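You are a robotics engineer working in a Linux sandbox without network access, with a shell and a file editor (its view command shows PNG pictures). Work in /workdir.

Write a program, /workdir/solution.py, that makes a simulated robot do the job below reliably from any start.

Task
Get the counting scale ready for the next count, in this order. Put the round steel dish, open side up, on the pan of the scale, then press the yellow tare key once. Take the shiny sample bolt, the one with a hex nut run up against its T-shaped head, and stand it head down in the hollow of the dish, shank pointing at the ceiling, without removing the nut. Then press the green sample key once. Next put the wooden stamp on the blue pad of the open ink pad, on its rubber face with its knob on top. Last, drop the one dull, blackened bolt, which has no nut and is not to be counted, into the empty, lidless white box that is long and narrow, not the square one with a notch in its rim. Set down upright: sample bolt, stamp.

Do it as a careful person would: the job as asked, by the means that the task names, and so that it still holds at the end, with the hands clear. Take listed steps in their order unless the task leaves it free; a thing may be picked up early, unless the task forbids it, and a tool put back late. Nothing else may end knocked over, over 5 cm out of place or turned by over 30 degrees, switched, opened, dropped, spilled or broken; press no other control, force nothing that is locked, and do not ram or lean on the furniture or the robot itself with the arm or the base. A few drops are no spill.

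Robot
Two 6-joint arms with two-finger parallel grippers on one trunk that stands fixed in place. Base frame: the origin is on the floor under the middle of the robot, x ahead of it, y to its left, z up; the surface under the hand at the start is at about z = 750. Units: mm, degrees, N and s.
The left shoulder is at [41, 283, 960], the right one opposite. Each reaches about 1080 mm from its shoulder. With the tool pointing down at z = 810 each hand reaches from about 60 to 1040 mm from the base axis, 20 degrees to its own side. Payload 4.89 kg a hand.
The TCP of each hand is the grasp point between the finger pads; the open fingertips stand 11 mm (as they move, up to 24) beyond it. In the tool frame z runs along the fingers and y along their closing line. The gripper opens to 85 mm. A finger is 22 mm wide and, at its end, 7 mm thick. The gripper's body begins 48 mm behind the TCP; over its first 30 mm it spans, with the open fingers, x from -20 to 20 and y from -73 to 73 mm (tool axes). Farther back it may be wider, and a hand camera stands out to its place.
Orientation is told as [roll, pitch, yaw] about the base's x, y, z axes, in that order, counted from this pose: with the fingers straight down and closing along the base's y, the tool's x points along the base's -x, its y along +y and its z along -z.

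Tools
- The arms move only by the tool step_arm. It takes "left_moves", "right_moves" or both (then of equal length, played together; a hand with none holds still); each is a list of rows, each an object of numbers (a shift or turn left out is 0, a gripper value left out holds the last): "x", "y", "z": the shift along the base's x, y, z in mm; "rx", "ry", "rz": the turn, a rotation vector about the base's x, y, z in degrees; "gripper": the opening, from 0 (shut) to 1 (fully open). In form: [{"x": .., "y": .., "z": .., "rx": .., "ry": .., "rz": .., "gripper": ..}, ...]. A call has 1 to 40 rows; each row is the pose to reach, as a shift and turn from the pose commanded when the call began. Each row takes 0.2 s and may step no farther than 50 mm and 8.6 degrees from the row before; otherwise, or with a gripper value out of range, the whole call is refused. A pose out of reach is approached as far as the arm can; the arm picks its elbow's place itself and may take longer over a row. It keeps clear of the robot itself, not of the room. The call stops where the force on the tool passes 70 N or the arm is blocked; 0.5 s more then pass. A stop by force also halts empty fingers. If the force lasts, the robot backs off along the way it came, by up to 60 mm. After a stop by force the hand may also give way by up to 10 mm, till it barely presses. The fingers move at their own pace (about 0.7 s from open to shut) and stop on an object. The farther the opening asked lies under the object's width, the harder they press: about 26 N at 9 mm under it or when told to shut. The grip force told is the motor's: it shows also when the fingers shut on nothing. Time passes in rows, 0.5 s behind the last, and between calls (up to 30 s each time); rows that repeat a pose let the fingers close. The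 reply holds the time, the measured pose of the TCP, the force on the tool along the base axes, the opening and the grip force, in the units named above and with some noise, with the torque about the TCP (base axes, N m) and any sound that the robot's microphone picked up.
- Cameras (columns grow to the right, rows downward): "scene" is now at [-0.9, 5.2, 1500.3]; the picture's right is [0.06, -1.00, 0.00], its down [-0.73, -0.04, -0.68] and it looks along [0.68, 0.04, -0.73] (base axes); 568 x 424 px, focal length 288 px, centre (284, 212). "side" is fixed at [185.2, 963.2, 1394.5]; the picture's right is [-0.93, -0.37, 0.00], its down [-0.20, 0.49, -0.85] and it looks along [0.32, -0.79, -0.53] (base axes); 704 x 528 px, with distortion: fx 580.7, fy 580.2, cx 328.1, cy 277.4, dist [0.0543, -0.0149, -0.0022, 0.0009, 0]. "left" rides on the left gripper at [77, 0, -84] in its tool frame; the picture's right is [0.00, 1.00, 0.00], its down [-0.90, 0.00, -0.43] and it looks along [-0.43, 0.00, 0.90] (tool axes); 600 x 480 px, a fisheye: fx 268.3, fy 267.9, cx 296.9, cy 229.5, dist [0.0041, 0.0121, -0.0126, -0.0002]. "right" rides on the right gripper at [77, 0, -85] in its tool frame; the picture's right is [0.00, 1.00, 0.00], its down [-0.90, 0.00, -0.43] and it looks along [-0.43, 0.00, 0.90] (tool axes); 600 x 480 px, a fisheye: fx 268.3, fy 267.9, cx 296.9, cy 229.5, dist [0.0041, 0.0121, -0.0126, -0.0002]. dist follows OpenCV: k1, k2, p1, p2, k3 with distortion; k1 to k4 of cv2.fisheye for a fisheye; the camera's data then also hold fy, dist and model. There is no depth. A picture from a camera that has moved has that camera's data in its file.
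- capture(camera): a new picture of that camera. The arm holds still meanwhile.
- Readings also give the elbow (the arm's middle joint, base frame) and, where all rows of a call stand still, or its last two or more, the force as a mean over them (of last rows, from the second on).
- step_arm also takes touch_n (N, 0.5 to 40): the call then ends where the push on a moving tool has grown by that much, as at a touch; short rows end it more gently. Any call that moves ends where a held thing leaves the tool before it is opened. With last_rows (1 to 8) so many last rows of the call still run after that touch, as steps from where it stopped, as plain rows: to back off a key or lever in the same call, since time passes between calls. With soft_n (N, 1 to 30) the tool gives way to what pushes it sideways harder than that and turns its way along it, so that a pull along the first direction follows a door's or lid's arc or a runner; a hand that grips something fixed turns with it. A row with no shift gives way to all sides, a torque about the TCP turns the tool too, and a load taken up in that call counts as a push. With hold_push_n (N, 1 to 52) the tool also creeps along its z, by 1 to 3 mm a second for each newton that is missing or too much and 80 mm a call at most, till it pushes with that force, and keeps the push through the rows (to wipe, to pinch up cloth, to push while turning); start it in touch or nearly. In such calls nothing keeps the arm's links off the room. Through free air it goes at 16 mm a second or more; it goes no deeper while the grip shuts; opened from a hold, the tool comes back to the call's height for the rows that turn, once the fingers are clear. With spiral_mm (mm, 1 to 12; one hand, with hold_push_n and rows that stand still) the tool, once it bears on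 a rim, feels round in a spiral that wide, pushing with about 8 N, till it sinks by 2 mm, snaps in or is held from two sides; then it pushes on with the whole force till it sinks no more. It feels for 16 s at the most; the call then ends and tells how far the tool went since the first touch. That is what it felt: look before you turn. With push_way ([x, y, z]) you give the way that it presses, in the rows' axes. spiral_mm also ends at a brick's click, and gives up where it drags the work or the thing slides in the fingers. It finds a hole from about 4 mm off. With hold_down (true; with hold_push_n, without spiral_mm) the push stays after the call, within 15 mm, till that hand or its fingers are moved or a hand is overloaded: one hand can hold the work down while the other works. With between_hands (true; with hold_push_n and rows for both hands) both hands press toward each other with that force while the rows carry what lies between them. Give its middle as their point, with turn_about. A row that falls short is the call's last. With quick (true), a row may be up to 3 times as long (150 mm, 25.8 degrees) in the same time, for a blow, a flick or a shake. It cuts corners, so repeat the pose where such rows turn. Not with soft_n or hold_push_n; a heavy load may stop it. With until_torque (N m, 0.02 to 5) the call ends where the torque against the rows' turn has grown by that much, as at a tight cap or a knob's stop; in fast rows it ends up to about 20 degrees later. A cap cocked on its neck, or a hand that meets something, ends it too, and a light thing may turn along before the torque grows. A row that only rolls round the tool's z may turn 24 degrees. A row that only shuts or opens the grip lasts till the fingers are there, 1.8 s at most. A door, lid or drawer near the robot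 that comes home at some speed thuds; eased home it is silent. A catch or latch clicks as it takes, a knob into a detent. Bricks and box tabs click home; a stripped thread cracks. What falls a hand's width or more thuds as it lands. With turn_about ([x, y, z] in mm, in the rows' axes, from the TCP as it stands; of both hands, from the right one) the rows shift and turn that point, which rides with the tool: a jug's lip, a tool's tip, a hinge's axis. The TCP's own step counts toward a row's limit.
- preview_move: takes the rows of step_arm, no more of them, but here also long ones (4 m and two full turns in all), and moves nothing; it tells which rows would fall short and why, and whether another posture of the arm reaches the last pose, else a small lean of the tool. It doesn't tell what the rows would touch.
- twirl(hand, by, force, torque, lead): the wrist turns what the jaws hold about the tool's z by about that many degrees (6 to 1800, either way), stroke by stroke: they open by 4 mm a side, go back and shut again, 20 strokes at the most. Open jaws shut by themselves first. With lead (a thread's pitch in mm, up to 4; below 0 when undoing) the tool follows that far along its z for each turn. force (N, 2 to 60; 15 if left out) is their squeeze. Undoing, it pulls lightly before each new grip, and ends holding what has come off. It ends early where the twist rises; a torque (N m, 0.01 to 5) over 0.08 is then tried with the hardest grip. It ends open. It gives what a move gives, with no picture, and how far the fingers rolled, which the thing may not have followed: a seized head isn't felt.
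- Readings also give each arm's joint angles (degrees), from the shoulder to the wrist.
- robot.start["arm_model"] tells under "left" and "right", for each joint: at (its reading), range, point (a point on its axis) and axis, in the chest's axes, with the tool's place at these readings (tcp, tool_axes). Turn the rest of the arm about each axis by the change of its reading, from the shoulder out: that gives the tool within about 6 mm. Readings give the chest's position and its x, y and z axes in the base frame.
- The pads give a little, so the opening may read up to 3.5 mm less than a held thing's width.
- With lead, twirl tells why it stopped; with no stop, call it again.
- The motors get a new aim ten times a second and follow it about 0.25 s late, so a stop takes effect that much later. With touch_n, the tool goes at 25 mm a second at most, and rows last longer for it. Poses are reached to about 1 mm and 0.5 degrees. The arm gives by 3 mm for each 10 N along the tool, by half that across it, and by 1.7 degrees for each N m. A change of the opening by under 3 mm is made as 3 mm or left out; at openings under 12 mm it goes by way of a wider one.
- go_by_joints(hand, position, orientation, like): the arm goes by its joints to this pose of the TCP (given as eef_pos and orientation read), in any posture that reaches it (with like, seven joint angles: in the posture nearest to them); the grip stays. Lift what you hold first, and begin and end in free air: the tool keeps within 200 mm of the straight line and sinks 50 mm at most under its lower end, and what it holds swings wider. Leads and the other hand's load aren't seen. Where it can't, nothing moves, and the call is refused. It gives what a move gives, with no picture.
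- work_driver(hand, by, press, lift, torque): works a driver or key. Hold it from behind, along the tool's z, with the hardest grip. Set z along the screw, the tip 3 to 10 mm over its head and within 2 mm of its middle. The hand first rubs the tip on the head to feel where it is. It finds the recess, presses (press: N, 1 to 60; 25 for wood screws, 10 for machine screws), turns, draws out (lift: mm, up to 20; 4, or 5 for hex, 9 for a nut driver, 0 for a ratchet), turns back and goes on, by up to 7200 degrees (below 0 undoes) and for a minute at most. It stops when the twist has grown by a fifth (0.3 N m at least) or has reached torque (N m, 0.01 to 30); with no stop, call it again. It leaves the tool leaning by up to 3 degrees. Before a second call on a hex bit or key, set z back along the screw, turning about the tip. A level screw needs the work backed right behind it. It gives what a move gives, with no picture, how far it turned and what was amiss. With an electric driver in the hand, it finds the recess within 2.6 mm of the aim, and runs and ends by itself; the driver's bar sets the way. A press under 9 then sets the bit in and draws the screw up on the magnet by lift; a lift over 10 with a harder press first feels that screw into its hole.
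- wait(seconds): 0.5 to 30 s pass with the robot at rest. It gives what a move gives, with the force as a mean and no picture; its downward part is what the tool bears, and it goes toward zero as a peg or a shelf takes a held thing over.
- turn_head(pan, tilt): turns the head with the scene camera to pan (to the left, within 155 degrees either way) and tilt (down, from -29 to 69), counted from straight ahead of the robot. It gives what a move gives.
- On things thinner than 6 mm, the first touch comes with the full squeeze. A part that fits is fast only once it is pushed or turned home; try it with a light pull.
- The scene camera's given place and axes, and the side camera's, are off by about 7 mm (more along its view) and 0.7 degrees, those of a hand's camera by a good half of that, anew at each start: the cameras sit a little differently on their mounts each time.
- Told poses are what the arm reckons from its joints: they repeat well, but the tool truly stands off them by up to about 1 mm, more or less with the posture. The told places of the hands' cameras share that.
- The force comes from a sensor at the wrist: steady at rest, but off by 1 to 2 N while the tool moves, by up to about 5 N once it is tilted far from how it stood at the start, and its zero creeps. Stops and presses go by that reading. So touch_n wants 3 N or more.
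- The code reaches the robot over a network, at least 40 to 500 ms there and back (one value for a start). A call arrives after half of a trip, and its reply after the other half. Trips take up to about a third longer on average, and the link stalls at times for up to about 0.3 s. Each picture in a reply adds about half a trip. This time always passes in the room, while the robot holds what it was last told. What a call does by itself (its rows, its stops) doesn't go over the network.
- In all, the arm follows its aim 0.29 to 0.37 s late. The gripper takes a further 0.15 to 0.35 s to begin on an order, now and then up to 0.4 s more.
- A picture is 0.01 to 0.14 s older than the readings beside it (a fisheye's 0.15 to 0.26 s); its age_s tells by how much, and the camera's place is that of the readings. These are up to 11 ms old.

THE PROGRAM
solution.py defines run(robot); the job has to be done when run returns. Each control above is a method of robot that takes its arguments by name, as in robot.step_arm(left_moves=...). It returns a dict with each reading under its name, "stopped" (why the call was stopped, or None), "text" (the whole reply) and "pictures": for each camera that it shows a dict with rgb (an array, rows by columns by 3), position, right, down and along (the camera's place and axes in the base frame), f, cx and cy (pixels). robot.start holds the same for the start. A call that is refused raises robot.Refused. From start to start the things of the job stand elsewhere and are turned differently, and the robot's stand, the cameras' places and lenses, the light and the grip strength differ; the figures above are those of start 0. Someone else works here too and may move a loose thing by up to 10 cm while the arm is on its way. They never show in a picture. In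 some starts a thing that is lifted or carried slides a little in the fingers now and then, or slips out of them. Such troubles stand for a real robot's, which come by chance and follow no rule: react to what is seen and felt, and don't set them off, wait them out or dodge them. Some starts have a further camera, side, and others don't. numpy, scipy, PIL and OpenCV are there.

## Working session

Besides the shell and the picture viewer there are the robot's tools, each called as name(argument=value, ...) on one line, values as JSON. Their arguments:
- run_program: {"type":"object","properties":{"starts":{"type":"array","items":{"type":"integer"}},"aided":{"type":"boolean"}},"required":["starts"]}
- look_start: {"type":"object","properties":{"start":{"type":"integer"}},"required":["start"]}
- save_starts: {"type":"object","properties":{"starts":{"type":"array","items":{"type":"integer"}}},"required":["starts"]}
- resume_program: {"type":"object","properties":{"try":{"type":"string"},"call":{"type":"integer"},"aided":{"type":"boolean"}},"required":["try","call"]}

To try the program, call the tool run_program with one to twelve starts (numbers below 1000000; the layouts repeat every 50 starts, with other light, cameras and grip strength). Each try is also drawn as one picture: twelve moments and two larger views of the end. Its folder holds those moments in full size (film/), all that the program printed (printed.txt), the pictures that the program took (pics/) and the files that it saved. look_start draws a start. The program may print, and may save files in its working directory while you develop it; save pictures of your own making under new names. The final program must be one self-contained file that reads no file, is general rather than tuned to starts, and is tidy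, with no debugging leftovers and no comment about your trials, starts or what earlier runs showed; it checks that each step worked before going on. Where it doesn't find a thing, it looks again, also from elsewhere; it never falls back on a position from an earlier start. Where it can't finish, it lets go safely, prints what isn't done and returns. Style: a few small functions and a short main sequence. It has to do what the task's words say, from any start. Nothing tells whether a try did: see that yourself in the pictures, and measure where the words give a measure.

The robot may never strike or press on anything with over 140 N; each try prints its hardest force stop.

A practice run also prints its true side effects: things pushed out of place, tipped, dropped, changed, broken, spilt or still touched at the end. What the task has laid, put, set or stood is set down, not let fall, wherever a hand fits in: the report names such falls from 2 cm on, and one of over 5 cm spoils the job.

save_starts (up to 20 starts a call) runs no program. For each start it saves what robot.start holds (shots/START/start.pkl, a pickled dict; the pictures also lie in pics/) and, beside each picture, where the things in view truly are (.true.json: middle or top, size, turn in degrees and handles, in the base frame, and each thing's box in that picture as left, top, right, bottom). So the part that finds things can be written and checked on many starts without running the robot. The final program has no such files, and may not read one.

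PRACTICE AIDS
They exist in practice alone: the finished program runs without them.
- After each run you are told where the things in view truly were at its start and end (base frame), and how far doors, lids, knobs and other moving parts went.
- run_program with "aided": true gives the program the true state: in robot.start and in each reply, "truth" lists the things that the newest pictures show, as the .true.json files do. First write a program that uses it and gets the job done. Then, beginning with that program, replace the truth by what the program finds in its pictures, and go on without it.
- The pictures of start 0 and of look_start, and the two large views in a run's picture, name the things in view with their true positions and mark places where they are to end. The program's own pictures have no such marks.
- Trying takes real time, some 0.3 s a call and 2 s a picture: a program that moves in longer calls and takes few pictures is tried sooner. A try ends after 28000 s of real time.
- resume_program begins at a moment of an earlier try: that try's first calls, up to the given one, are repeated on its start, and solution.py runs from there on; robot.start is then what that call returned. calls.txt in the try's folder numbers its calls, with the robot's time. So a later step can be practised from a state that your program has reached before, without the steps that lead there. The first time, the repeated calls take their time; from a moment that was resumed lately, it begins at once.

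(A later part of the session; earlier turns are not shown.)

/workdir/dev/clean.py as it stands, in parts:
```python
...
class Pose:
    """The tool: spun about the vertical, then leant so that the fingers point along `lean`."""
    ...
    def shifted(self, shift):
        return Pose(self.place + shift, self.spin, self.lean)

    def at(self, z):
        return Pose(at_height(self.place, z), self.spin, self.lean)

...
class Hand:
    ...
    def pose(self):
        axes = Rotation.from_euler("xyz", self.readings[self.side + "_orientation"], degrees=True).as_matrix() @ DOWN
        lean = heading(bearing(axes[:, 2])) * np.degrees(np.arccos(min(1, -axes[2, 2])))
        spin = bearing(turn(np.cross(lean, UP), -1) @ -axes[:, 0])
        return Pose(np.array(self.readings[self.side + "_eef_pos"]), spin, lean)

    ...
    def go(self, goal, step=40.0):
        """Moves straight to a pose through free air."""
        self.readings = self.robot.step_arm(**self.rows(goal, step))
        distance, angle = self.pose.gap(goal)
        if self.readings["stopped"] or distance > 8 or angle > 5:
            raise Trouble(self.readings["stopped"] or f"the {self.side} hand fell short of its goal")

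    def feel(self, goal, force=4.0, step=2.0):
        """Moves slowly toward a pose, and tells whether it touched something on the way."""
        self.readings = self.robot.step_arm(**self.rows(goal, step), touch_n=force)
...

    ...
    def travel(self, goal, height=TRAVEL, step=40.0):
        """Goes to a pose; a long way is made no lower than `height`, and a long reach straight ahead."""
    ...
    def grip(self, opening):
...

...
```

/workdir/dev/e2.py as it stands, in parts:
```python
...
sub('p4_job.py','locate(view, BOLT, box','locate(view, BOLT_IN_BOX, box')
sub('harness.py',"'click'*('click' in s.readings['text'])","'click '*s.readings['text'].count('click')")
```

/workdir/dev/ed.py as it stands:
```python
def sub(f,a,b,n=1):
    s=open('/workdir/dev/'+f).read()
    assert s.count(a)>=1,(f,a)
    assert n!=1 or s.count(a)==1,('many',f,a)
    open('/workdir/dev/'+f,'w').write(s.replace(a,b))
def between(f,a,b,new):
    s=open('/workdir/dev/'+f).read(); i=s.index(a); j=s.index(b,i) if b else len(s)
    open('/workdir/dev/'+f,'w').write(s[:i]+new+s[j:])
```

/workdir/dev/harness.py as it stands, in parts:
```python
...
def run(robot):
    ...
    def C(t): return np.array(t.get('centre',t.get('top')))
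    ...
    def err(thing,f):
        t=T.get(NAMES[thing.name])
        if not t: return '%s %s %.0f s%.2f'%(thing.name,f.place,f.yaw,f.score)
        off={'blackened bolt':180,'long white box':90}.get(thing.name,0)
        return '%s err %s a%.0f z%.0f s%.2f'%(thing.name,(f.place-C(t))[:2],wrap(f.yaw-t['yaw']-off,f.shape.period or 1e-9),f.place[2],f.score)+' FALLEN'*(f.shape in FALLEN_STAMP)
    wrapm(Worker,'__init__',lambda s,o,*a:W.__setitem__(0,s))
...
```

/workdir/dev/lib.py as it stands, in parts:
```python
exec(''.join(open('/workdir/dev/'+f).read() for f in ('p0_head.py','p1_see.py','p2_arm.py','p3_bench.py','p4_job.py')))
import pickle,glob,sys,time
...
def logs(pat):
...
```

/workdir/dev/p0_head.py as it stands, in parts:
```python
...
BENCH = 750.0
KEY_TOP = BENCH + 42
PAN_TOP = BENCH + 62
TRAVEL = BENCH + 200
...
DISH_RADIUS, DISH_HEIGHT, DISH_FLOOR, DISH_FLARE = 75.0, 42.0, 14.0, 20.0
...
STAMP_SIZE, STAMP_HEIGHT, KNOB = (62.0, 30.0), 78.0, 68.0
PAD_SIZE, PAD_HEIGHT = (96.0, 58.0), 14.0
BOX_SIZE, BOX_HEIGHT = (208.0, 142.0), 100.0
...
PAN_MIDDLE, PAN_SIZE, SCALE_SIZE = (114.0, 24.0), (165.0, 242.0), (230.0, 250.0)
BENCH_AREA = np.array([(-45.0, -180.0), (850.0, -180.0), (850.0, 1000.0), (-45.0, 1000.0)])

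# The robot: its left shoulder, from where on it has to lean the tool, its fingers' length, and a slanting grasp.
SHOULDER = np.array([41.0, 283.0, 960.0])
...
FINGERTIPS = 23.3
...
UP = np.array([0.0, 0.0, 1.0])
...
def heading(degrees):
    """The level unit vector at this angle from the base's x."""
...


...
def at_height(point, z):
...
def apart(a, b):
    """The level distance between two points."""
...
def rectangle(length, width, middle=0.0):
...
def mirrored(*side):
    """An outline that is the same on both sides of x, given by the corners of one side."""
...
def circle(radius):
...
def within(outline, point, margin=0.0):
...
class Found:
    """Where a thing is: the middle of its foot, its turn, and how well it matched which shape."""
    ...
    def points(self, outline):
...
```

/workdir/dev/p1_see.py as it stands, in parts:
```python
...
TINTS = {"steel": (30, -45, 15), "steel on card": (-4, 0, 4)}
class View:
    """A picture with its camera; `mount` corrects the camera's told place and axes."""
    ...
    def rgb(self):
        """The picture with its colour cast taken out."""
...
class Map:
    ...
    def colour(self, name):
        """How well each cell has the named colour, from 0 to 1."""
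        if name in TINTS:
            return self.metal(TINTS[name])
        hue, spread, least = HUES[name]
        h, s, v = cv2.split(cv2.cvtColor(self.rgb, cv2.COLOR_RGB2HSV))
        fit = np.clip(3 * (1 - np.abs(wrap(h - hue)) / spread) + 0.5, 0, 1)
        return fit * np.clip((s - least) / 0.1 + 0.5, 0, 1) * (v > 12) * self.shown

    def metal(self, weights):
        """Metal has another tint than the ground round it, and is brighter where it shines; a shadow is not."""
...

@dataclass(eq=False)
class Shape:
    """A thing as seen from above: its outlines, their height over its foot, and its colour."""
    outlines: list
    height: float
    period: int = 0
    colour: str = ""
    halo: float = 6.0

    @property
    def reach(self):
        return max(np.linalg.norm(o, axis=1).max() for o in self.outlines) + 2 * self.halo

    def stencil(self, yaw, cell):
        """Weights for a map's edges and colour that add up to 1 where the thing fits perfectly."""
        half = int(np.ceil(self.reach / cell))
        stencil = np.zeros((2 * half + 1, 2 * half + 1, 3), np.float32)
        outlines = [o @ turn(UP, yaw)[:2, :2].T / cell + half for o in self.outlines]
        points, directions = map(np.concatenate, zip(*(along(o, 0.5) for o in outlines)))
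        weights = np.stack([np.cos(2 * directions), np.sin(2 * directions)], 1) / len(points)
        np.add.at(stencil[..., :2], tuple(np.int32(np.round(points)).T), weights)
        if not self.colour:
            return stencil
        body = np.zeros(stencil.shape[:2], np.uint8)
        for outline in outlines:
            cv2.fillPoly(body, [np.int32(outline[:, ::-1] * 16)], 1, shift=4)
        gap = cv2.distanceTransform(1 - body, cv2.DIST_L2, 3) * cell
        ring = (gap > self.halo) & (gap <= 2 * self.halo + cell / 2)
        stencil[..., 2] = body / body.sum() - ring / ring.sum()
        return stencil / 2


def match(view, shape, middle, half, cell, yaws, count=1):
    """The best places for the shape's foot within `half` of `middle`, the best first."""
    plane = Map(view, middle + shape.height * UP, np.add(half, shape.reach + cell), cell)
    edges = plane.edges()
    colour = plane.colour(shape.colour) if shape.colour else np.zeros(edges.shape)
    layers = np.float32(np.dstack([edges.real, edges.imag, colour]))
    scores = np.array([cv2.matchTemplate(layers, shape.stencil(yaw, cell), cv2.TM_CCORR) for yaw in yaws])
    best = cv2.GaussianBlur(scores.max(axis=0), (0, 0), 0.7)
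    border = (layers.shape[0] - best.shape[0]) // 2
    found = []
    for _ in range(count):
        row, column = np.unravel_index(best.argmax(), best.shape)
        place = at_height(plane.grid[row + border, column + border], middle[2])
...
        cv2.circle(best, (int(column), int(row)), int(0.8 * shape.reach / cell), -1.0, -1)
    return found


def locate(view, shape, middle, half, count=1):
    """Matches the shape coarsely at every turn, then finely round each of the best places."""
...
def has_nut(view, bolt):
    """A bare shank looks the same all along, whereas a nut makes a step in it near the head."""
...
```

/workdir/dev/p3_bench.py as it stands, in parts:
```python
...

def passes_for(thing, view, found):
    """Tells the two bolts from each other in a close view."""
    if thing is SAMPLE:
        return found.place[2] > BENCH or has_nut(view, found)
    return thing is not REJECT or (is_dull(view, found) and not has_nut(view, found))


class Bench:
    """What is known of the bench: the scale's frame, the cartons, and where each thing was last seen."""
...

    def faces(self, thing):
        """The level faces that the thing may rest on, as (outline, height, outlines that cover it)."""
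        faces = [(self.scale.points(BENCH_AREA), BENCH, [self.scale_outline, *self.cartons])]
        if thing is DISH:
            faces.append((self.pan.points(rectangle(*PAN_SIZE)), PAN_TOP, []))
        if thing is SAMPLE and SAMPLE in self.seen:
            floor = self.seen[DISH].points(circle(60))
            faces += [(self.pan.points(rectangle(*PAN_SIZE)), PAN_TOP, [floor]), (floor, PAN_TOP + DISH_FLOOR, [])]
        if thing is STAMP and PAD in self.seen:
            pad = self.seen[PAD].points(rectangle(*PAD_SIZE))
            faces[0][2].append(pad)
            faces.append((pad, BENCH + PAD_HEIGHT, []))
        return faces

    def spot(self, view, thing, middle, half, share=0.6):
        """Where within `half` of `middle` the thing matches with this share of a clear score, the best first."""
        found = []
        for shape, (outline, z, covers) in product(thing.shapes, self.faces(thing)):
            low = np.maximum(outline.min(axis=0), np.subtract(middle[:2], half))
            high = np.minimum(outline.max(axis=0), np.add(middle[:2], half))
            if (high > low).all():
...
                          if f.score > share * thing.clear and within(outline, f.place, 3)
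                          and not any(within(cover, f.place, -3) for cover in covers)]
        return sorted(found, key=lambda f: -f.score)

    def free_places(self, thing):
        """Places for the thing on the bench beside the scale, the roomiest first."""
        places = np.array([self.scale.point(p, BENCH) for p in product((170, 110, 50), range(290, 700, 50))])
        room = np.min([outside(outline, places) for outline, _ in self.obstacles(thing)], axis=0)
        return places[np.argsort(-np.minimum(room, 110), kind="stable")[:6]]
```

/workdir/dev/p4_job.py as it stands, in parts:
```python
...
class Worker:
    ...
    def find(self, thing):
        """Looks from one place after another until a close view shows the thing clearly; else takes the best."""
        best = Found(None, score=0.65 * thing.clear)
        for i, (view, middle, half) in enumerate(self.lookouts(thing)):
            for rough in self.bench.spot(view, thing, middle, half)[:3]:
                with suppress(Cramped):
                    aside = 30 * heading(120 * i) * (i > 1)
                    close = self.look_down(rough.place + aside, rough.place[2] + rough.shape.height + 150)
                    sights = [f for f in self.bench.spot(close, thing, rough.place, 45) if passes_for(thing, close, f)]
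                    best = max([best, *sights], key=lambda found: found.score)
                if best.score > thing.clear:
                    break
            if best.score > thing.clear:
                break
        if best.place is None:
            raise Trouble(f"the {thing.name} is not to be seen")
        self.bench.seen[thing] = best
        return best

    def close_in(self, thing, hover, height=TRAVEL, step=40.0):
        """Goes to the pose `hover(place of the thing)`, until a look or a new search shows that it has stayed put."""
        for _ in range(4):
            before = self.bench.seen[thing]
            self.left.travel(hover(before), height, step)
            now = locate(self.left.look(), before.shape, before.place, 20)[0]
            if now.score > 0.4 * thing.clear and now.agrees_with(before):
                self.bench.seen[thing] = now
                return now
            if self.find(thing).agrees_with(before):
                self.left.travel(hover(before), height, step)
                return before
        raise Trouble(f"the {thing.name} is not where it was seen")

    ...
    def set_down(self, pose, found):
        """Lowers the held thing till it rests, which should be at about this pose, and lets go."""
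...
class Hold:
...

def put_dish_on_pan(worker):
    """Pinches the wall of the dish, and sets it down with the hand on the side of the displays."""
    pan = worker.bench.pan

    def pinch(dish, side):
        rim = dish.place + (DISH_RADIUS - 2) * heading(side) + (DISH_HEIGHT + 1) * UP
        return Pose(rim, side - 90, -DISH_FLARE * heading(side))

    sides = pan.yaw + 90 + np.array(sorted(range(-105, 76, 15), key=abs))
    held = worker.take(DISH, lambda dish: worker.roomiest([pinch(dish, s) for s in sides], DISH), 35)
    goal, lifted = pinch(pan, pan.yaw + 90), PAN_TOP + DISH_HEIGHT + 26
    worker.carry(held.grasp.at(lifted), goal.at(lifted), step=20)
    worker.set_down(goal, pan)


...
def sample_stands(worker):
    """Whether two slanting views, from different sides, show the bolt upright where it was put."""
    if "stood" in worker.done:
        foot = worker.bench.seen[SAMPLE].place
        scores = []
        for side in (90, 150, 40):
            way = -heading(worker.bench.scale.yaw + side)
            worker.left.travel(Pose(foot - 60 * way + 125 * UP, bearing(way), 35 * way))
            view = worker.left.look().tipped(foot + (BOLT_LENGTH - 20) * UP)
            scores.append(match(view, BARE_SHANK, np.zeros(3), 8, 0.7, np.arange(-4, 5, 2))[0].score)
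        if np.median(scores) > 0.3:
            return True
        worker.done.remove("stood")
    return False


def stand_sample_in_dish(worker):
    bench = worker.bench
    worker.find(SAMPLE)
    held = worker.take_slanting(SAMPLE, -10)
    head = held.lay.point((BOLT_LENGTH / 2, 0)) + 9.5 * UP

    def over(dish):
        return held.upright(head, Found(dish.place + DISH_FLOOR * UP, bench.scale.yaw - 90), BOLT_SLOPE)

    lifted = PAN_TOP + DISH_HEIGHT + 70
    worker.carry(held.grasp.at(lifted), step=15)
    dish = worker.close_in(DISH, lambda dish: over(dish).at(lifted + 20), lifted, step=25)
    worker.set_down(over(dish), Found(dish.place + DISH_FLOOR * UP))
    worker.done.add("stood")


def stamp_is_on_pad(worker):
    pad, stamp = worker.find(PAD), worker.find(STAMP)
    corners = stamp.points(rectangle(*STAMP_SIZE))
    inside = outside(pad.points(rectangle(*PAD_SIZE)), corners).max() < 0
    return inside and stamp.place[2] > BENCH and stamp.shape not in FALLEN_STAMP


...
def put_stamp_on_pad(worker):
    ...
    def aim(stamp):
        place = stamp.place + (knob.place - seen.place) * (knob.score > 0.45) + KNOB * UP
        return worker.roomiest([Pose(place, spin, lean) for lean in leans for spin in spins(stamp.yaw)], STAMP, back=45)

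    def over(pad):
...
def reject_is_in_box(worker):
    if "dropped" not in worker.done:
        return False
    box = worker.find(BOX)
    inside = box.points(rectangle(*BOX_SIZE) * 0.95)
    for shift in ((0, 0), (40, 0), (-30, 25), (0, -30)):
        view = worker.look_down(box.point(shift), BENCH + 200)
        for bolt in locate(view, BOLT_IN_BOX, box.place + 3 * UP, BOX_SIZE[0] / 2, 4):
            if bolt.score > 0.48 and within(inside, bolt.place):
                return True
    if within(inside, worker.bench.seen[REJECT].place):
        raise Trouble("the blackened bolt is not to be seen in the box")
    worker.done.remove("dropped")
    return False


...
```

```bash
cd /workdir/dev; cp p?_*.py bak/; cat > e1.py <<'E'
from ed import *
between('p1_see.py','@dataclass(eq=False)\nclass Shape','    @property\n    def reach','''@dataclass(eq=False)
class Shape:
    """A thing as seen from above: outlines at a height over its foot, and the fit that counts as a clear sight.

    It looks the same after a turn by `period` (0 if it is round); its colour should stop `halo` outside it.
    """
    outlines: list
    height: float
    clear: float
    period: int = 0
    colour: str = ""
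    halo: float = 6.0

''')
sub('p1_see.py','''    """The best places for the shape's foot within `half` of `middle`, the best first."""''','''    """The best places for the shape's foot within `half` of `middle`, the best first; a clear sight scores 1."""''')
sub('p1_see.py','best = cv2.GaussianBlur(scores.max(axis=0), (0, 0), 0.7)','best = cv2.GaussianBlur(scores.max(axis=0), (0, 0), 0.7) / shape.clear')
sub('p1_see.py','''            return self.metal(TINTS[name])
''','''            return self.metal(TINTS[name])
        if name == "dark":
            return np.clip(np.log(230 / (self.rgb.mean(axis=2) + 1)), 0, 1) * self.shown
''')
between('p3_bench.py','@dataclass(eq=False)','def passes_for','''@dataclass(eq=False)
class Thing:
    """A loose thing: its looks on the bench and its bulk as (outline, height).

    The fingers come to it with `opening`, and read a width between `widths` while they hold it.
    """
    name: str
    shapes: list
    bulk: list
    widths: tuple = ()
    opening: float = 0.0


NUTTED = mirrored((-28.5, 4.75), (12.5, 4.75), (12.5, 8), (21.5, 8), (21.5, 11), (28.5, 11))
PLAIN = [rectangle(7, 22, 25), rectangle(50, 9.5, -3.5)]
HANDLE = [(-38, 5), (-32, 12), (-21, 14), (-8, 7.5)]
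DISH_WALL = np.vstack([circle(DISH_RADIUS), circle(DISH_RADIUS - 15)[::-1]])

LEVEL_DISH = Shape([circle(DISH_RADIUS - 0.5)], DISH_HEIGHT, 0.52)
LEANING_DISH = Shape([circle(DISH_RADIUS) * (1, 0.8)], 60, 0.62, 180)
LYING_SAMPLE = Shape([NUTTED], 8, 0.58, 360, "steel", 2.5)
SAMPLE_IN_DISH = Shape([NUTTED], 8, 0.45, 360)
UPRIGHT_SHANK = Shape([rectangle(40, 9.5)], 0, 0.3, 180)
LYING_REJECT = Shape(PLAIN, 6, 0.62, 360, "steel", 2.5)
REJECT_ON_SHEET = Shape(PLAIN, 6, 0.62, 360, "dark", 2.5)
REJECT_IN_BOX = Shape(PLAIN, 6, 0.48, 360, "steel on card", 2.5)
STANDING_STAMP = Shape([rectangle(*STAMP_SIZE)], 20, 0.62, 180, "wood")
FALLEN_STAMP = [Shape([mirrored(*HANDLE, (neck, 7.5), (neck, half), (neck + 17, half))], 22, 0.62, 360, "wood", 4)
                for neck, half in ((20, 31), (12, 18))]
STAMP_KNOB = Shape([circle(14.5)], KNOB - 6, 0.45)

DISH = Thing("dish", [LEVEL_DISH, LEANING_DISH], [(DISH_WALL, DISH_HEIGHT)], (1.6, 8), 27)
SAMPLE = Thing("sample bolt", [LYING_SAMPLE], [(NUTTED, 17)], (5.5, 15), 30)
REJECT = Thing("blackened bolt", [LYING_REJECT], [(NUTTED, 10)], (5.5, 15), 26)
STAMP = Thing("stamp", [STANDING_STAMP, *FALLEN_STAMP], [(rectangle(*STAMP_SIZE), 24), (circle(15), STAMP_HEIGHT)],
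              (12, 36), 51)
PAD = Thing("ink pad", [Shape([rectangle(100, 62)], PAD_HEIGHT, 0.55, 180, "blue")], [(rectangle(112, 215), 16)])
BOX = Thing("long white box", [Shape([rectangle(*BOX_SIZE)], BOX_HEIGHT, 0.6, 180, "brown", 10)],
            [(rectangle(215, 210), 140)])


''')
sub('p3_bench.py','return found.place[2] > BENCH or has_nut(view, found)','return found.shape is SAMPLE_IN_DISH or has_nut(view, found)')
between('p3_bench.py','    def faces(self','    def free_places','''    def faces(self, thing):
        """Where the thing may rest, as (its shapes there, a level face, its height, outlines that cover it)."""
        pan, covers = self.pan.points(rectangle(*PAN_SIZE)), [self.scale_outline, *self.cartons]
        faces = [(thing.shapes, self.scale.points(BENCH_AREA), BENCH, covers)]
        if thing is DISH:
            faces.append(([LEVEL_DISH], pan, PAN_TOP, []))
        if thing is SAMPLE and SAMPLE in self.seen:
            dish = self.seen[DISH]
            faces.append((thing.shapes, pan, PAN_TOP, [dish.points(circle(DISH_RADIUS))]))
            faces.append(([SAMPLE_IN_DISH], dish.points(circle(42)), PAN_TOP + DISH_FLOOR, []))
        if thing is STAMP and PAD in self.seen:
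            covers.append(self.seen[PAD].points(rectangle(*PAD_SIZE)))
            faces.append((thing.shapes, covers[-1], BENCH + PAD_HEIGHT, []))
        if thing is REJECT and REJECT in self.seen and PAD in self.seen:
            tin = self.seen[PAD].points(rectangle(125, 230))
            faces.append(([REJECT_ON_SHEET], self.scale.points(SHEET_AREA), BENCH, [tin, *self.cartons]))
        return faces

    def spot(self, view, thing, middle, half):
        """The places within `half` of `middle` where the thing may show, the best first."""
        found = []
        for shapes, face, z, covers in self.faces(thing):
            low = np.maximum(face.min(axis=0), np.subtract(middle[:2], half))
            high = np.minimum(face.max(axis=0), np.add(middle[:2], half))
            for shape in shapes if (high > low).all() else ():
                found += [f for f in locate(view, shape, at_height((low + high) / 2, z), (high - low) / 2, 4)
                          if f.score > 0.6 and within(face, f.place, 3)
                          and not any(within(cover, f.place, -3) for cover in covers)]
        return sorted(found, key=lambda f: -f.score)

''')
sub('p0_head.py','BENCH_AREA = np.array([(-45.0, -180.0), (850.0, -180.0), (850.0, 1000.0), (-45.0, 1000.0)])\n','''BENCH_AREA = np.array([(-45.0, -180.0), (850.0, -180.0), (850.0, 1000.0), (-45.0, 1000.0)])
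SHEET_AREA = np.array([(380.0, 300.0), (650.0, 300.0), (650.0, 950.0), (280.0, 950.0)])
''')
sub('p4_job.py','best = Found(None, score=0.65 * thing.clear)','best = Found(None, score=0.65)')
sub('p4_job.py','best.score > thing.clear','best.score > 1',2)
sub('p4_job.py','now.score > 0.4 * thing.clear','now.score > 0.4')
sub('p4_job.py','(knob.score > 0.45)','(knob.score > 1)')
sub('p4_job.py','BOLT_IN_BOX','REJECT_IN_BOX')
sub('p4_job.py','bolt.score > 0.48','bolt.score > 1')
sub('p4_job.py','BARE_SHANK','UPRIGHT_SHANK')
sub('p4_job.py','np.median(scores) > 0.3','np.median(scores) > 1')
sub('p4_job.py','foot = worker.bench.seen[SAMPLE].place','foot = worker.bench.seen[DISH].place + DISH_FLOOR * UP')
sub('p4_job.py','''    worker.set_down(over(dish), Found(dish.place + DISH_FLOOR * UP))
    worker.done.add("stood")
''','''    worker.done.add("stood")
    worker.set_down(over(dish), Found(dish.place + DISH_FLOOR * UP))
''')
sub('p4_job.py','stamp.shape not in FALLEN_STAMP','stamp.shape is STANDING_STAMP')
sub('p4_job.py','''def put_dish_on_pan(worker):
    """Pinches the wall of the dish, and sets it down with the hand on the side of the displays."""
    pan = worker.bench.pan
''','''def draw_dish_clear(worker):
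    """Draws a dish that leans on the scale away from it, with the fingertips in its hollow."""
    hand, away = worker.left, heading(worker.bench.scale.yaw + 90)
    low = Pose(worker.bench.seen[DISH].place + 45 * away + FINGERTIPS * UP)
    hand.grip(0)
    hand.travel(low.at(PAN_TOP + 40))
    hand.feel(low)
    hand.go(hand.pose.shifted(55 * away + 4 * UP), step=5)
    hand.go(hand.pose.at(TRAVEL))


def put_dish_on_pan(worker):
    """Pinches the wall of the dish, and sets it down with the hand on the side of the displays."""
    if worker.bench.seen[DISH].shape is LEANING_DISH:
        return draw_dish_clear(worker)
    pan = worker.bench.pan
''')
sub('harness.py',"+' FALLEN'*(f.shape in FALLEN_STAMP)","+' FALLEN'*(f.shape in FALLEN_STAMP)+' SPECIAL'*(f.shape in (LEANING_DISH,SAMPLE_IN_DISH,REJECT_ON_SHEET))")
E
python e1.py; cat > t1.py <<'E'
from lib import *
def bench_of(T):
    b=Bench(); k=C(T,'tare key'); b.scale=Found(at_height(k,KEY_TOP),0)
    b.seen[DISH]=Found(at_height(C(T,'steel parts dish'),812)); t=T['ink pad top']; b.seen[PAD]=Found(at_height(t['top'],750),t['yaw']); b.seen[SAMPLE]=b.seen[REJECT]=b.seen[PAD]
    return b
print('flat dish: level / leaning')
o=[]
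for run,log in logs('018*'):
    for nm,p,m,T in log[:12]:
        if 'dish' in nm and nm.startswith('look_down'):
            c=C(T,'steel parts dish')
            if c[2]<780: v=View(p,m); o.append([round(locate(v,s,at_height(c,750),45)[0].score,2) for s in DISH.shapes])
print(o)
for r,th,n,rng in (('023_start181',SAMPLE,'sample bolt',range(18,60)),('023_start183',SAMPLE,'sample bolt',range(17,50)),('023_start180',SAMPLE,'sample bolt',range(15,45)),('023_start180',REJECT,'blackened t-bolt',range(77,99)),('023_start182',REJECT,'blackened t-bolt',range(48,69))):
    run,log=next(logs(r)); tr=[];fa=[]
    for i in rng:
        nm,p,m,T=log[i]
        if not nm.startswith('look_down/find'): continue
        v=View(p,m); b=bench_of(T)
        for f in b.spot(v,th,v.place,45):
            if passes_for(th,v,f): (tr if apart(f.place,C(T,n))<8 else fa).append((round(f.score,2),f.shape.colour,int(f.place[2])))
    print(r,n,'true',tr[:6],'\n   false',sorted(fa)[::-1][:6])
E
python t1.py
```

```text
flat dish: level / leaning
[[1.29, 0.92], [1.22, 0.82], [1.48, 0.89], [1.39, 0.77], [1.35, 0.93], [1.34, 0.8], [1.38, 0.93], [1.36, 0.83], [1.22, 0.82], [1.27, 0.84], [1.41, 0.86], [1.4, 0.9], [1.38, 0.9], [1.28, 0.75], [1.33, 0.96], [1.25, 0.81], [1.33, 0.89], [1.34, 0.83], [1.43, 0.85], [1.42, 0.93]]
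023_start181 sample bolt true [(1.15, '', 826), (1.13, '', 826), (1.11, '', 826)] 
   false [(1.23, '', 826), (0.8, 'steel', 750), (0.79, 'steel', 750), (0.77, 'steel', 750), (0.77, '', 826), (0.76, '', 826)]
023_start183 sample bolt true [] 
   false [(0.79, 'steel', 750), (0.72, '', 826), (0.71, 'steel', 812), (0.71, 'steel', 750), (0.71, '', 826), (0.69, '', 826)]
023_start180 sample bolt true [(1.25, 'steel', 750), (0.99, 'steel', 812), (1.0, 'steel', 812), (0.91, 'steel', 812), (0.85, 'steel', 812), (0.91, 'steel', 812)] 
   false [(0.97, 'steel', 750), (0.92, 'steel', 750), (0.76, 'steel', 750), (0.73, 'steel', 750), (0.72, 'steel', 812), (0.72, 'steel', 750)]
023_start180 blackened t-bolt true [(0.72, 'steel', 750)] 
   false [(0.83, 'steel', 750), (0.83, 'steel', 750), (0.76, 'steel', 750), (0.61, 'steel', 750)]
023_start182 blackened t-bolt true [(1.08, 'dark', 750), (0.92, 'steel', 750)] 
   false [(0.8, 'steel', 750), (0.8, 'steel', 750), (0.79, 'steel', 750), (0.79, 'steel', 750), (0.78, 'steel', 750), (0.77, 'steel', 750)]
```

```bash
cd /workdir/dev && ls -la && cat p0_head.py p1_see.py
```

```text
total 4056
drwxr-xr-x 3 agent agent    4096 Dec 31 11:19 .
drwxr-xr-x 7 agent agent    4096 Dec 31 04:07 ..
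-rw-r--r-- 1 agent agent    6508 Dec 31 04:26 aided_v1.py
drwxr-xr-x 2 agent agent    4096 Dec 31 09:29 bak
-rw-r--r-- 1 agent agent    1567 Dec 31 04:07 base.py
-rw-r--r-- 1 agent agent    1564 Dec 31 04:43 bolts.py
-rwxr-xr-x 1 agent agent     454 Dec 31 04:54 build.sh
-rw-r--r-- 1 agent agent    2422 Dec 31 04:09 cam.py
-rw-r--r-- 1 agent agent   46967 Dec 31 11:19 clean.py
-rw-r--r-- 1 agent agent     317 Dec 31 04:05 common.py
-rw-r--r-- 1 agent agent    1809 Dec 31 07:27 ds.py
-rw-r--r-- 1 agent agent    7563 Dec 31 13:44 e1.py
-rw-r--r-- 1 agent agent    7546 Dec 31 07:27 e2.py
-rw-r--r-- 1 agent agent    1122 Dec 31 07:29 e3.py
-rw-r--r-- 1 agent agent     351 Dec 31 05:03 ed.py
-rw-r--r-- 1 agent agent    4703 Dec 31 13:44 harness.py
-rw-r--r-- 1 agent agent     964 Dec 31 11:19 inj_drop.py
-rw-r--r-- 1 agent agent     622 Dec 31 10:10 inj_reach.py
-rw-r--r-- 1 agent agent    1185 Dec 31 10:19 inj_stamp.py
-rw-r--r-- 1 agent agent    1150 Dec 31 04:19 kin.py
-rw-r--r-- 1 agent agent     478 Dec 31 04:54 lib.py
-rw-r--r-- 1 agent agent     375 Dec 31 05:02 lp.py
-rw-r--r-- 1 agent agent 1407673 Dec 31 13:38 m0.png
-rw-r--r-- 1 agent agent 2433894 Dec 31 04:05 m1.png
-rw-r--r-- 1 agent agent     485 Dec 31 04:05 mont.py
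-rw-r--r-- 1 agent agent    4709 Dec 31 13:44 p0_head.py
-rw-r--r-- 1 agent agent   10814 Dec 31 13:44 p1_see.py
-rw-r--r-- 1 agent agent    6752 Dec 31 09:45 p2_arm.py
-rw-r--r-- 1 agent agent    5528 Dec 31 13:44 p3_bench.py
-rw-r--r-- 1 agent agent   20704 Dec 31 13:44 p4_job.py
-rw-r--r-- 1 agent agent     645 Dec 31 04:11 pics.py
-rwxr-xr-x 1 agent agent     225 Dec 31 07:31 sum.sh
-rw-r--r-- 1 agent agent    1320 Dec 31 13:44 t1.py
-rw-r--r-- 1 agent agent     829 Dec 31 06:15 t2.py
-rw-r--r-- 1 agent agent     228 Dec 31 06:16 t3.py
-rw-r--r-- 1 agent agent    1745 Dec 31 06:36 t4.py
-rw-r--r-- 1 agent agent     721 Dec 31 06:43 t5.py
-rw-r--r-- 1 agent agent    1762 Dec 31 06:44 t6.py
-rw-r--r-- 1 agent agent    2226 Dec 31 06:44 t7.py
-rw-r--r-- 1 agent agent    1844 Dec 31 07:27 t8.py
-rw-r--r-- 1 agent agent    1770 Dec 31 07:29 t9.py
-rw-r--r-- 1 agent agent     445 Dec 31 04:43 t_b.py
-rw-r--r-- 1 agent agent    1289 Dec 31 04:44 t_b2.py
-rw-r--r-- 1 agent agent     479 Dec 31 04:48 t_b3.py
-rw-r--r-- 1 agent agent    1615 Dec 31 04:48 t_b4.py
-rw-r--r-- 1 agent agent    1059 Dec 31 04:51 t_c.py
-rw-r--r-- 1 agent agent    1686 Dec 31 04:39 t_cal.py
-rw-r--r-- 1 agent agent     880 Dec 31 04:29 t_coarse.py
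-rw-r--r-- 1 agent agent    1673 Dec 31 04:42 t_fine.py
-rw-r--r-- 1 agent agent     449 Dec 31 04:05 tab.py
-rw-r--r-- 1 agent agent    2131 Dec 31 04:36 x_data.py
-rw-r--r-- 1 agent agent    1797 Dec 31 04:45 x_data2.py
"""Gets the counting scale ready: dish, tare, sample bolt, sample key, stamp, blackened bolt.

The left hand carries everything and the right hand presses the keys. Things are found by matching
their outlines in pictures redrawn as maps of a level plane. Units are mm, degrees and N.
"""
from contextlib import suppress
from copy import copy
from dataclasses import astuple, dataclass, field
from functools import cached_property
from itertools import product

import cv2
import numpy as np
from scipy.optimize import least_squares
from scipy.spatial.transform import Rotation

# Heights in the base frame.
BENCH = 750.0
KEY_TOP = BENCH + 42
PAN_TOP = BENCH + 62
TRAVEL = BENCH + 200

# Sizes of the things.
DISH_RADIUS, DISH_HEIGHT, DISH_FLOOR, DISH_FLARE = 75.0, 42.0, 14.0, 20.0
BOLT_LENGTH, BOLT_SLOPE = 57.0, 5.0
STAMP_SIZE, STAMP_HEIGHT, KNOB = (62.0, 30.0), 78.0, 68.0
PAD_SIZE, PAD_HEIGHT = (96.0, 58.0), 14.0
BOX_SIZE, BOX_HEIGHT = (208.0, 142.0), 100.0

# The scale in its own frame: from the tare key, x toward the pan and y toward the displays.
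KEYS = {"yellow": (0.0, 0.0), "green": (0.0, -26.3), "red": (0.0, -79.0)}
PAN_MIDDLE, PAN_SIZE, SCALE_SIZE = (114.0, 24.0), (165.0, 242.0), (230.0, 250.0)
BENCH_AREA = np.array([(-45.0, -180.0), (850.0, -180.0), (850.0, 1000.0), (-45.0, 1000.0)])
SHEET_AREA = np.array([(380.0, 300.0), (650.0, 300.0), (650.0, 950.0), (280.0, 950.0)])

# The robot: its left shoulder, from where on it has to lean the tool, its fingers' length, and a slanting grasp.
SHOULDER = np.array([41.0, 283.0, 960.0])
FAR = 800.0
FINGERTIPS = 23.3
SLANT = 33.0

DOWN = np.diag([-1.0, 1.0, -1.0])
UP = np.array([0.0, 0.0, 1.0])


class Trouble(Exception):
    """A step that went wrong."""


class Cramped(Trouble):
    """The hand has no room or no reach for what it is to do."""


# ---------------------------------------------------------------- geometry

def turn(axis, degrees):
    """The rotation matrix for the rotation vector `axis` times `degrees`."""
    return cv2.Rodrigues(np.asarray(axis, float) * np.radians(degrees))[0]


def rotation_vector(matrix):
    return Rotation.from_matrix(matrix).as_rotvec(degrees=True)


def heading(degrees):
    """The level unit vector at this angle from the base's x."""
    return np.array([np.cos(np.radians(degrees)), np.sin(np.radians(degrees)), 0.0])


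def bearing(vector):
    return float(np.degrees(np.arctan2(vector[1], vector[0])))


def wrap(degrees, period=360):
    return (degrees + period / 2) % period - period / 2


def at_height(point, z):
    return np.array([point[0], point[1], z], float)


def apart(a, b):
    """The level distance between two points."""
    return float(np.hypot(a[0] - b[0], a[1] - b[1]))


def rectangle(length, width, middle=0.0):
    return np.array([(1, 1), (-1, 1), (-1, -1), (1, -1)]) * (length / 2, width / 2) + (middle, 0)


def mirrored(*side):
    """An outline that is the same on both sides of x, given by the corners of one side."""
    return np.vstack([side, np.multiply(side[::-1], (1, -1))])


def circle(radius):
    return np.array([radius * heading(a)[:2] for a in range(0, 360, 10)])


def outside(outline, points):
    """How far each point lies outside an outline, seen from above; below 0 where it lies inside."""
    return np.array([-cv2.pointPolygonTest(np.float32(outline), (float(p[0]), float(p[1])), True) for p in points])


def within(outline, point, margin=0.0):
    return outside(outline, [point])[0] < margin


def along(outline, spacing):
    """Evenly spaced points on a closed outline, and its direction (radians) at each."""
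    points, directions = [], []
    for a, b in zip(outline, np.roll(outline, -1, axis=0)):
        count = max(1, round(np.linalg.norm(b - a) / spacing))
        points += [a + (b - a) * (i + 0.5) / count for i in range(count)]
        directions += [np.arctan2(b[1] - a[1], b[0] - a[0])] * count
    return np.array(points), np.array(directions)


@dataclass
class Found:
    """Where a thing is: the middle of its foot, its turn, and how well it matched which shape."""
    place: np.ndarray
    yaw: float = 0.0
    score: float = 0.0
    shape: object = None

    def point(self, local, z=None):
        """A point of the thing's own frame, in the base frame."""
        point = self.place + local[0] * heading(self.yaw) + local[1] * heading(self.yaw + 90)
        return point if z is None else at_height(point, z)

    def points(self, outline):
        return np.asarray(outline) @ turn(UP, self.yaw)[:2, :2].T + self.place[:2]

    def agrees_with(self, other):
        turned = wrap(self.yaw - other.yaw, self.shape.period or 360)
        return np.linalg.norm(self.place - other.place) < 6 and abs(turned) < 8


# ---------------------------------------------------------------- pictures

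# Hue, its spread, and the least saturation.
HUES = {"yellow": (45, 16, 0.40), "green": (138, 30, 0.22), "red": (2, 16, 0.40),
        "blue": (222, 18, 0.28), "brown": (27, 20, 0.24), "wood": (40, 30, 0.14)}
# Weights of red, green and blue that bring steel out against the grey bench and against brown card.
TINTS = {"steel": (30, -45, 15), "steel on card": (-4, 0, 4)}


class View:
    """A picture with its camera; `mount` corrects the camera's told place and axes."""

    def __init__(self, picture, mount=np.zeros(6)):
        self.picture = picture
        u, _, vt = np.linalg.svd(np.array([picture[k] for k in ("right", "down", "along")]).T)
        self.place = np.array(picture["position"]) + u @ vt @ mount[:3]
        self.axes = u @ vt @ turn(mount[3:], 1)
        self.fisheye = picture.get("model") == "fisheye"

    @cached_property
    def rgb(self):
        """The picture with its colour cast taken out."""
        rgb = self.picture["rgb"].astype(np.float32)
        few = rgb[::6, ::6].reshape(-1, 3)
        top = few.max(axis=1)
        grey = few[(top > 50) & (top < 240) & (np.ptp(few, axis=1) < 0.25 * top)]
        if len(grey) < 100:
            return rgb
        return rgb / np.median(grey / grey.mean(axis=1, keepdims=True), axis=0)

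    def project(self, points):
        """The pixels at which these points of the base frame show."""
        p = self.picture
        x, y, z = np.moveaxis((points - self.place) @ self.axes, -1, 0)
        if self.fisheye:
            radius = np.hypot(x, y) + 1e-9
            angle = np.arctan2(radius, z)
            scale = angle * np.polyval([*p["dist"][::-1], 1], angle ** 2) / radius
        else:
            scale = 1 / np.maximum(z, 1e-3)
        return np.stack([p["f"] * x * scale + p["cx"], p.get("fy", p["f"]) * y * scale + p["cy"]], -1)

    def sample(self, grid):
        """The colours at a grid of points, and which of them show clear of the fingers."""
        pixels = np.float32(self.project(np.asarray(grid)))
        rows, columns = self.rgb.shape[:2]
        u, v = pixels[..., 0], pixels[..., 1]
        shown = (u > 2) & (u < columns - 3) & (v > 2) & (v < rows - 3)
        if self.fisheye:
            fingers = np.where(np.abs(u - columns / 2) < 0.21 * columns, 0.54, 0.68) * rows
            shown &= (np.hypot(u - columns / 2, v - rows / 2) < 0.47 * columns) & (v < fingers)
        return cv2.remap(self.rgb, pixels, None, cv2.INTER_LINEAR), shown

    def tipped(self, foot):
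        """The view with the room so turned that what stands at `foot` lies at the origin, top toward -x."""
        facing = heading(bearing(self.place - foot))
        frame = np.array([-UP, np.cross(facing, -UP), facing])
        view = copy(self)
        view.place, view.axes = frame @ (self.place - foot), frame @ self.axes
        return view


class Map:
    """A view redrawn on a level plane: rows run along the base's x and columns along its y."""

    def __init__(self, view, middle, half, cell):
        self.cell = cell
        counts = np.ceil(np.broadcast_to(half, 2) / cell)
        x, y = (middle[i] + cell * np.arange(-n, n + 1) for i, n in enumerate(counts))
        self.grid = np.stack(np.meshgrid(x, y, [middle[2]], indexing="ij"), -1)[:, :, 0]
        self.rgb, self.shown = view.sample(self.grid)
        self.blur = max(0.8, 0.8 * np.linalg.norm(view.place - middle) / view.picture["f"] / cell)

    def colour(self, name):
        """How well each cell has the named colour, from 0 to 1."""
        if name in TINTS:
            return self.metal(TINTS[name])
        if name == "dark":
            return np.clip(np.log(230 / (self.rgb.mean(axis=2) + 1)), 0, 1) * self.shown
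        hue, spread, least = HUES[name]
        h, s, v = cv2.split(cv2.cvtColor(self.rgb, cv2.COLOR_RGB2HSV))
        fit = np.clip(3 * (1 - np.abs(wrap(h - hue)) / spread) + 0.5, 0, 1)
        return fit * np.clip((s - least) / 0.1 + 0.5, 0, 1) * (v > 12) * self.shown

    def metal(self, weights):
        """Metal has another tint than the ground round it, and is brighter where it shines; a shadow is not."""
        def excess(values):
            levels = np.clip(128 + 18 * values, 0, 255)
            return (levels - 0.5 - cv2.medianBlur(np.uint8(levels), 2 * round(25 / self.cell) + 1)) / 18

        rgb = cv2.GaussianBlur(self.rgb, (0, 0), max(self.blur, 1.2 / self.cell))
        grey = np.minimum(rgb.mean(axis=2), 255)
        tint, shine = np.log(rgb + 10) @ weights, 1.7 * np.log((grey + 10) / (262 - grey))
        return np.clip(excess(tint) + np.maximum(0, excess(shine)), -0.3, 1) * self.shown

    def edges(self):
        """Edge strength from 0 to 1, as a complex number whose angle is twice the edge's direction."""
        light = cv2.GaussianBlur(np.log(self.rgb + 25), (0, 0), self.blur)
        slope_x, slope_y = np.gradient(light * self.blur, axis=(0, 1))
        square = np.mean((slope_y - 1j * slope_x) ** 2, axis=2)
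        size = np.sqrt(np.abs(square))
        usable = cv2.erode(np.uint8(self.shown), np.ones((5, 5))) > 0
        faint = max(0.02, 3 * np.median(size[usable])) if usable.any() else 1.0
        return square / (size * np.hypot(size, faint) + 1e-9) * usable

    def patches(self, mask, least, most=np.inf):
        """The points of each connected patch whose area lies between these many mm^2."""
        _, labels, stats, _ = cv2.connectedComponentsWithStats(np.uint8(mask))
        return [self.grid[labels == i] for i, area in enumerate(stats[:, 4] * self.cell ** 2)
                if i and least < area < most]


@dataclass(eq=False)
class Shape:
    """A thing as seen from above: outlines at a height over its foot, and the fit that counts as a clear sight.

    It looks the same after a turn by `period` (0 if it is round); its colour should stop `halo` outside it.
    """
    outlines: list
    height: float
    clear: float
    period: int = 0
    colour: str = ""
    halo: float = 6.0

    @property
    def reach(self):
        return max(np.linalg.norm(o, axis=1).max() for o in self.outlines) + 2 * self.halo

    def stencil(self, yaw, cell):
        """Weights for a map's edges and colour that add up to 1 where the thing fits perfectly."""
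        half = int(np.ceil(self.reach / cell))
        stencil = np.zeros((2 * half + 1, 2 * half + 1, 3), np.float32)
        outlines = [o @ turn(UP, yaw)[:2, :2].T / cell + half for o in self.outlines]
        points, directions = map(np.concatenate, zip(*(along(o, 0.5) for o in outlines)))
        weights = np.stack([np.cos(2 * directions), np.sin(2 * directions)], 1) / len(points)
        np.add.at(stencil[..., :2], tuple(np.int32(np.round(points)).T), weights)
        if not self.colour:
            return stencil
        body = np.zeros(stencil.shape[:2], np.uint8)
        for outline in outlines:
            cv2.fillPoly(body, [np.int32(outline[:, ::-1] * 16)], 1, shift=4)
        gap = cv2.distanceTransform(1 - body, cv2.DIST_L2, 3) * cell
        ring = (gap > self.halo) & (gap <= 2 * self.halo + cell / 2)
        stencil[..., 2] = body / body.sum() - ring / ring.sum()
        return stencil / 2


def match(view, shape, middle, half, cell, yaws, count=1):
    """The best places for the shape's foot within `half` of `middle`, the best first; a clear sight scores 1."""
    plane = Map(view, middle + shape.height * UP, np.add(half, shape.reach + cell), cell)
    edges = plane.edges()
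    colour = plane.colour(shape.colour) if shape.colour else np.zeros(edges.shape)
    layers = np.float32(np.dstack([edges.real, edges.imag, colour]))
    scores = np.array([cv2.matchTemplate(layers, shape.stencil(yaw, cell), cv2.TM_CCORR) for yaw in yaws])
    best = cv2.GaussianBlur(scores.max(axis=0), (0, 0), 0.7) / shape.clear
    border = (layers.shape[0] - best.shape[0]) // 2
    found = []
    for _ in range(count):
        row, column = np.unravel_index(best.argmax(), best.shape)
        place = at_height(plane.grid[row + border, column + border], middle[2])
        found.append(Found(place, float(yaws[scores[:, row, column].argmax()]), float(best[row, column]), shape))
        cv2.circle(best, (int(column), int(row)), int(0.8 * shape.reach / cell), -1.0, -1)
    return found


def locate(view, shape, middle, half, count=1):
    """Matches the shape coarsely at every turn, then finely round each of the best places."""
    cell = max(1.0, 0.8 * np.linalg.norm(view.place - middle) / view.picture["f"], shape.reach / 60)
    rough = match(view, shape, middle, half, cell, np.arange(0, shape.period or 1, 6), count)
    spread = np.arange(-6, 7, 1.0) if shape.period else np.zeros(1)
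    return [match(view, shape, f.place, 2 * cell, cell / 2, f.yaw + spread)[0] for f in rough]


def find_keys(view, middle, half):
    """The yellow, green and red keys where they stand in a row at the right spacing, or None."""
    middle = at_height(middle, KEY_TOP)
    plane = Map(view, middle, half, max(0.5, np.linalg.norm(view.place - middle) / 600))
    patches = [[p.mean(axis=0) for p in plane.patches(plane.colour(name) > 0.5, 100, 800)] for name in KEYS]
    rows = [np.array(keys) for keys in product(*patches) if apart(keys[0], keys[1]) < 40]
    misfits = [np.abs(scale_from(keys).points(list(KEYS.values())) - keys[:, :2]).max() for keys in rows]
    return rows[np.argmin(misfits)] if rows and min(misfits) < 7 else None


def scale_from(keys):
    """The scale's frame, given the places of its keys."""
    yaw = bearing(keys[0] - keys[2]) - 90
    return Found(Found(np.mean(keys, axis=0), yaw).point(-np.mean(list(KEYS.values()), axis=0)), yaw)


def find_cartons(view):
    """Outlines, with a margin, of the bench that large brown things stand on or hide."""
    plane = Map(view, np.array([650, 100, BENCH]), (330, 900), 4)
    cores = cv2.erode(np.uint8(plane.colour("brown") > 0.5), np.ones((17, 17)), borderValue=0)
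    patches = plane.patches(cv2.dilate(cores, np.ones((27, 27))), 30000)
    return [cv2.convexHull(np.float32(patch[:, :2]))[:, 0] for patch in patches]


def has_nut(view, bolt):
    """A bare shank looks the same all along, whereas a nut makes a step in it near the head."""
    grid = [[bolt.point((x, y)) + 6 * UP for y in range(-4, 5)] for x in range(8, 19)]
    light = np.log(view.sample(grid)[0].mean(axis=2) + 10)
    steps = [light[i + 4:i + 7].mean(axis=0) - light[i:i + 3].mean(axis=0) for i in range(5)]
    return np.abs(steps).mean(axis=1).max() > 0.10


def is_dull(view, bolt):
    """Whether the shank is darker than the ground round it."""
    shank = view.sample([[bolt.point((x, y)) + 6 * UP for y in range(-4, 5)] for x in range(-24, 20)])[0]
    ground = view.sample([[bolt.point(p) for p in circle(45)]])[0]
    return shank.mean() < np.median(ground)
```

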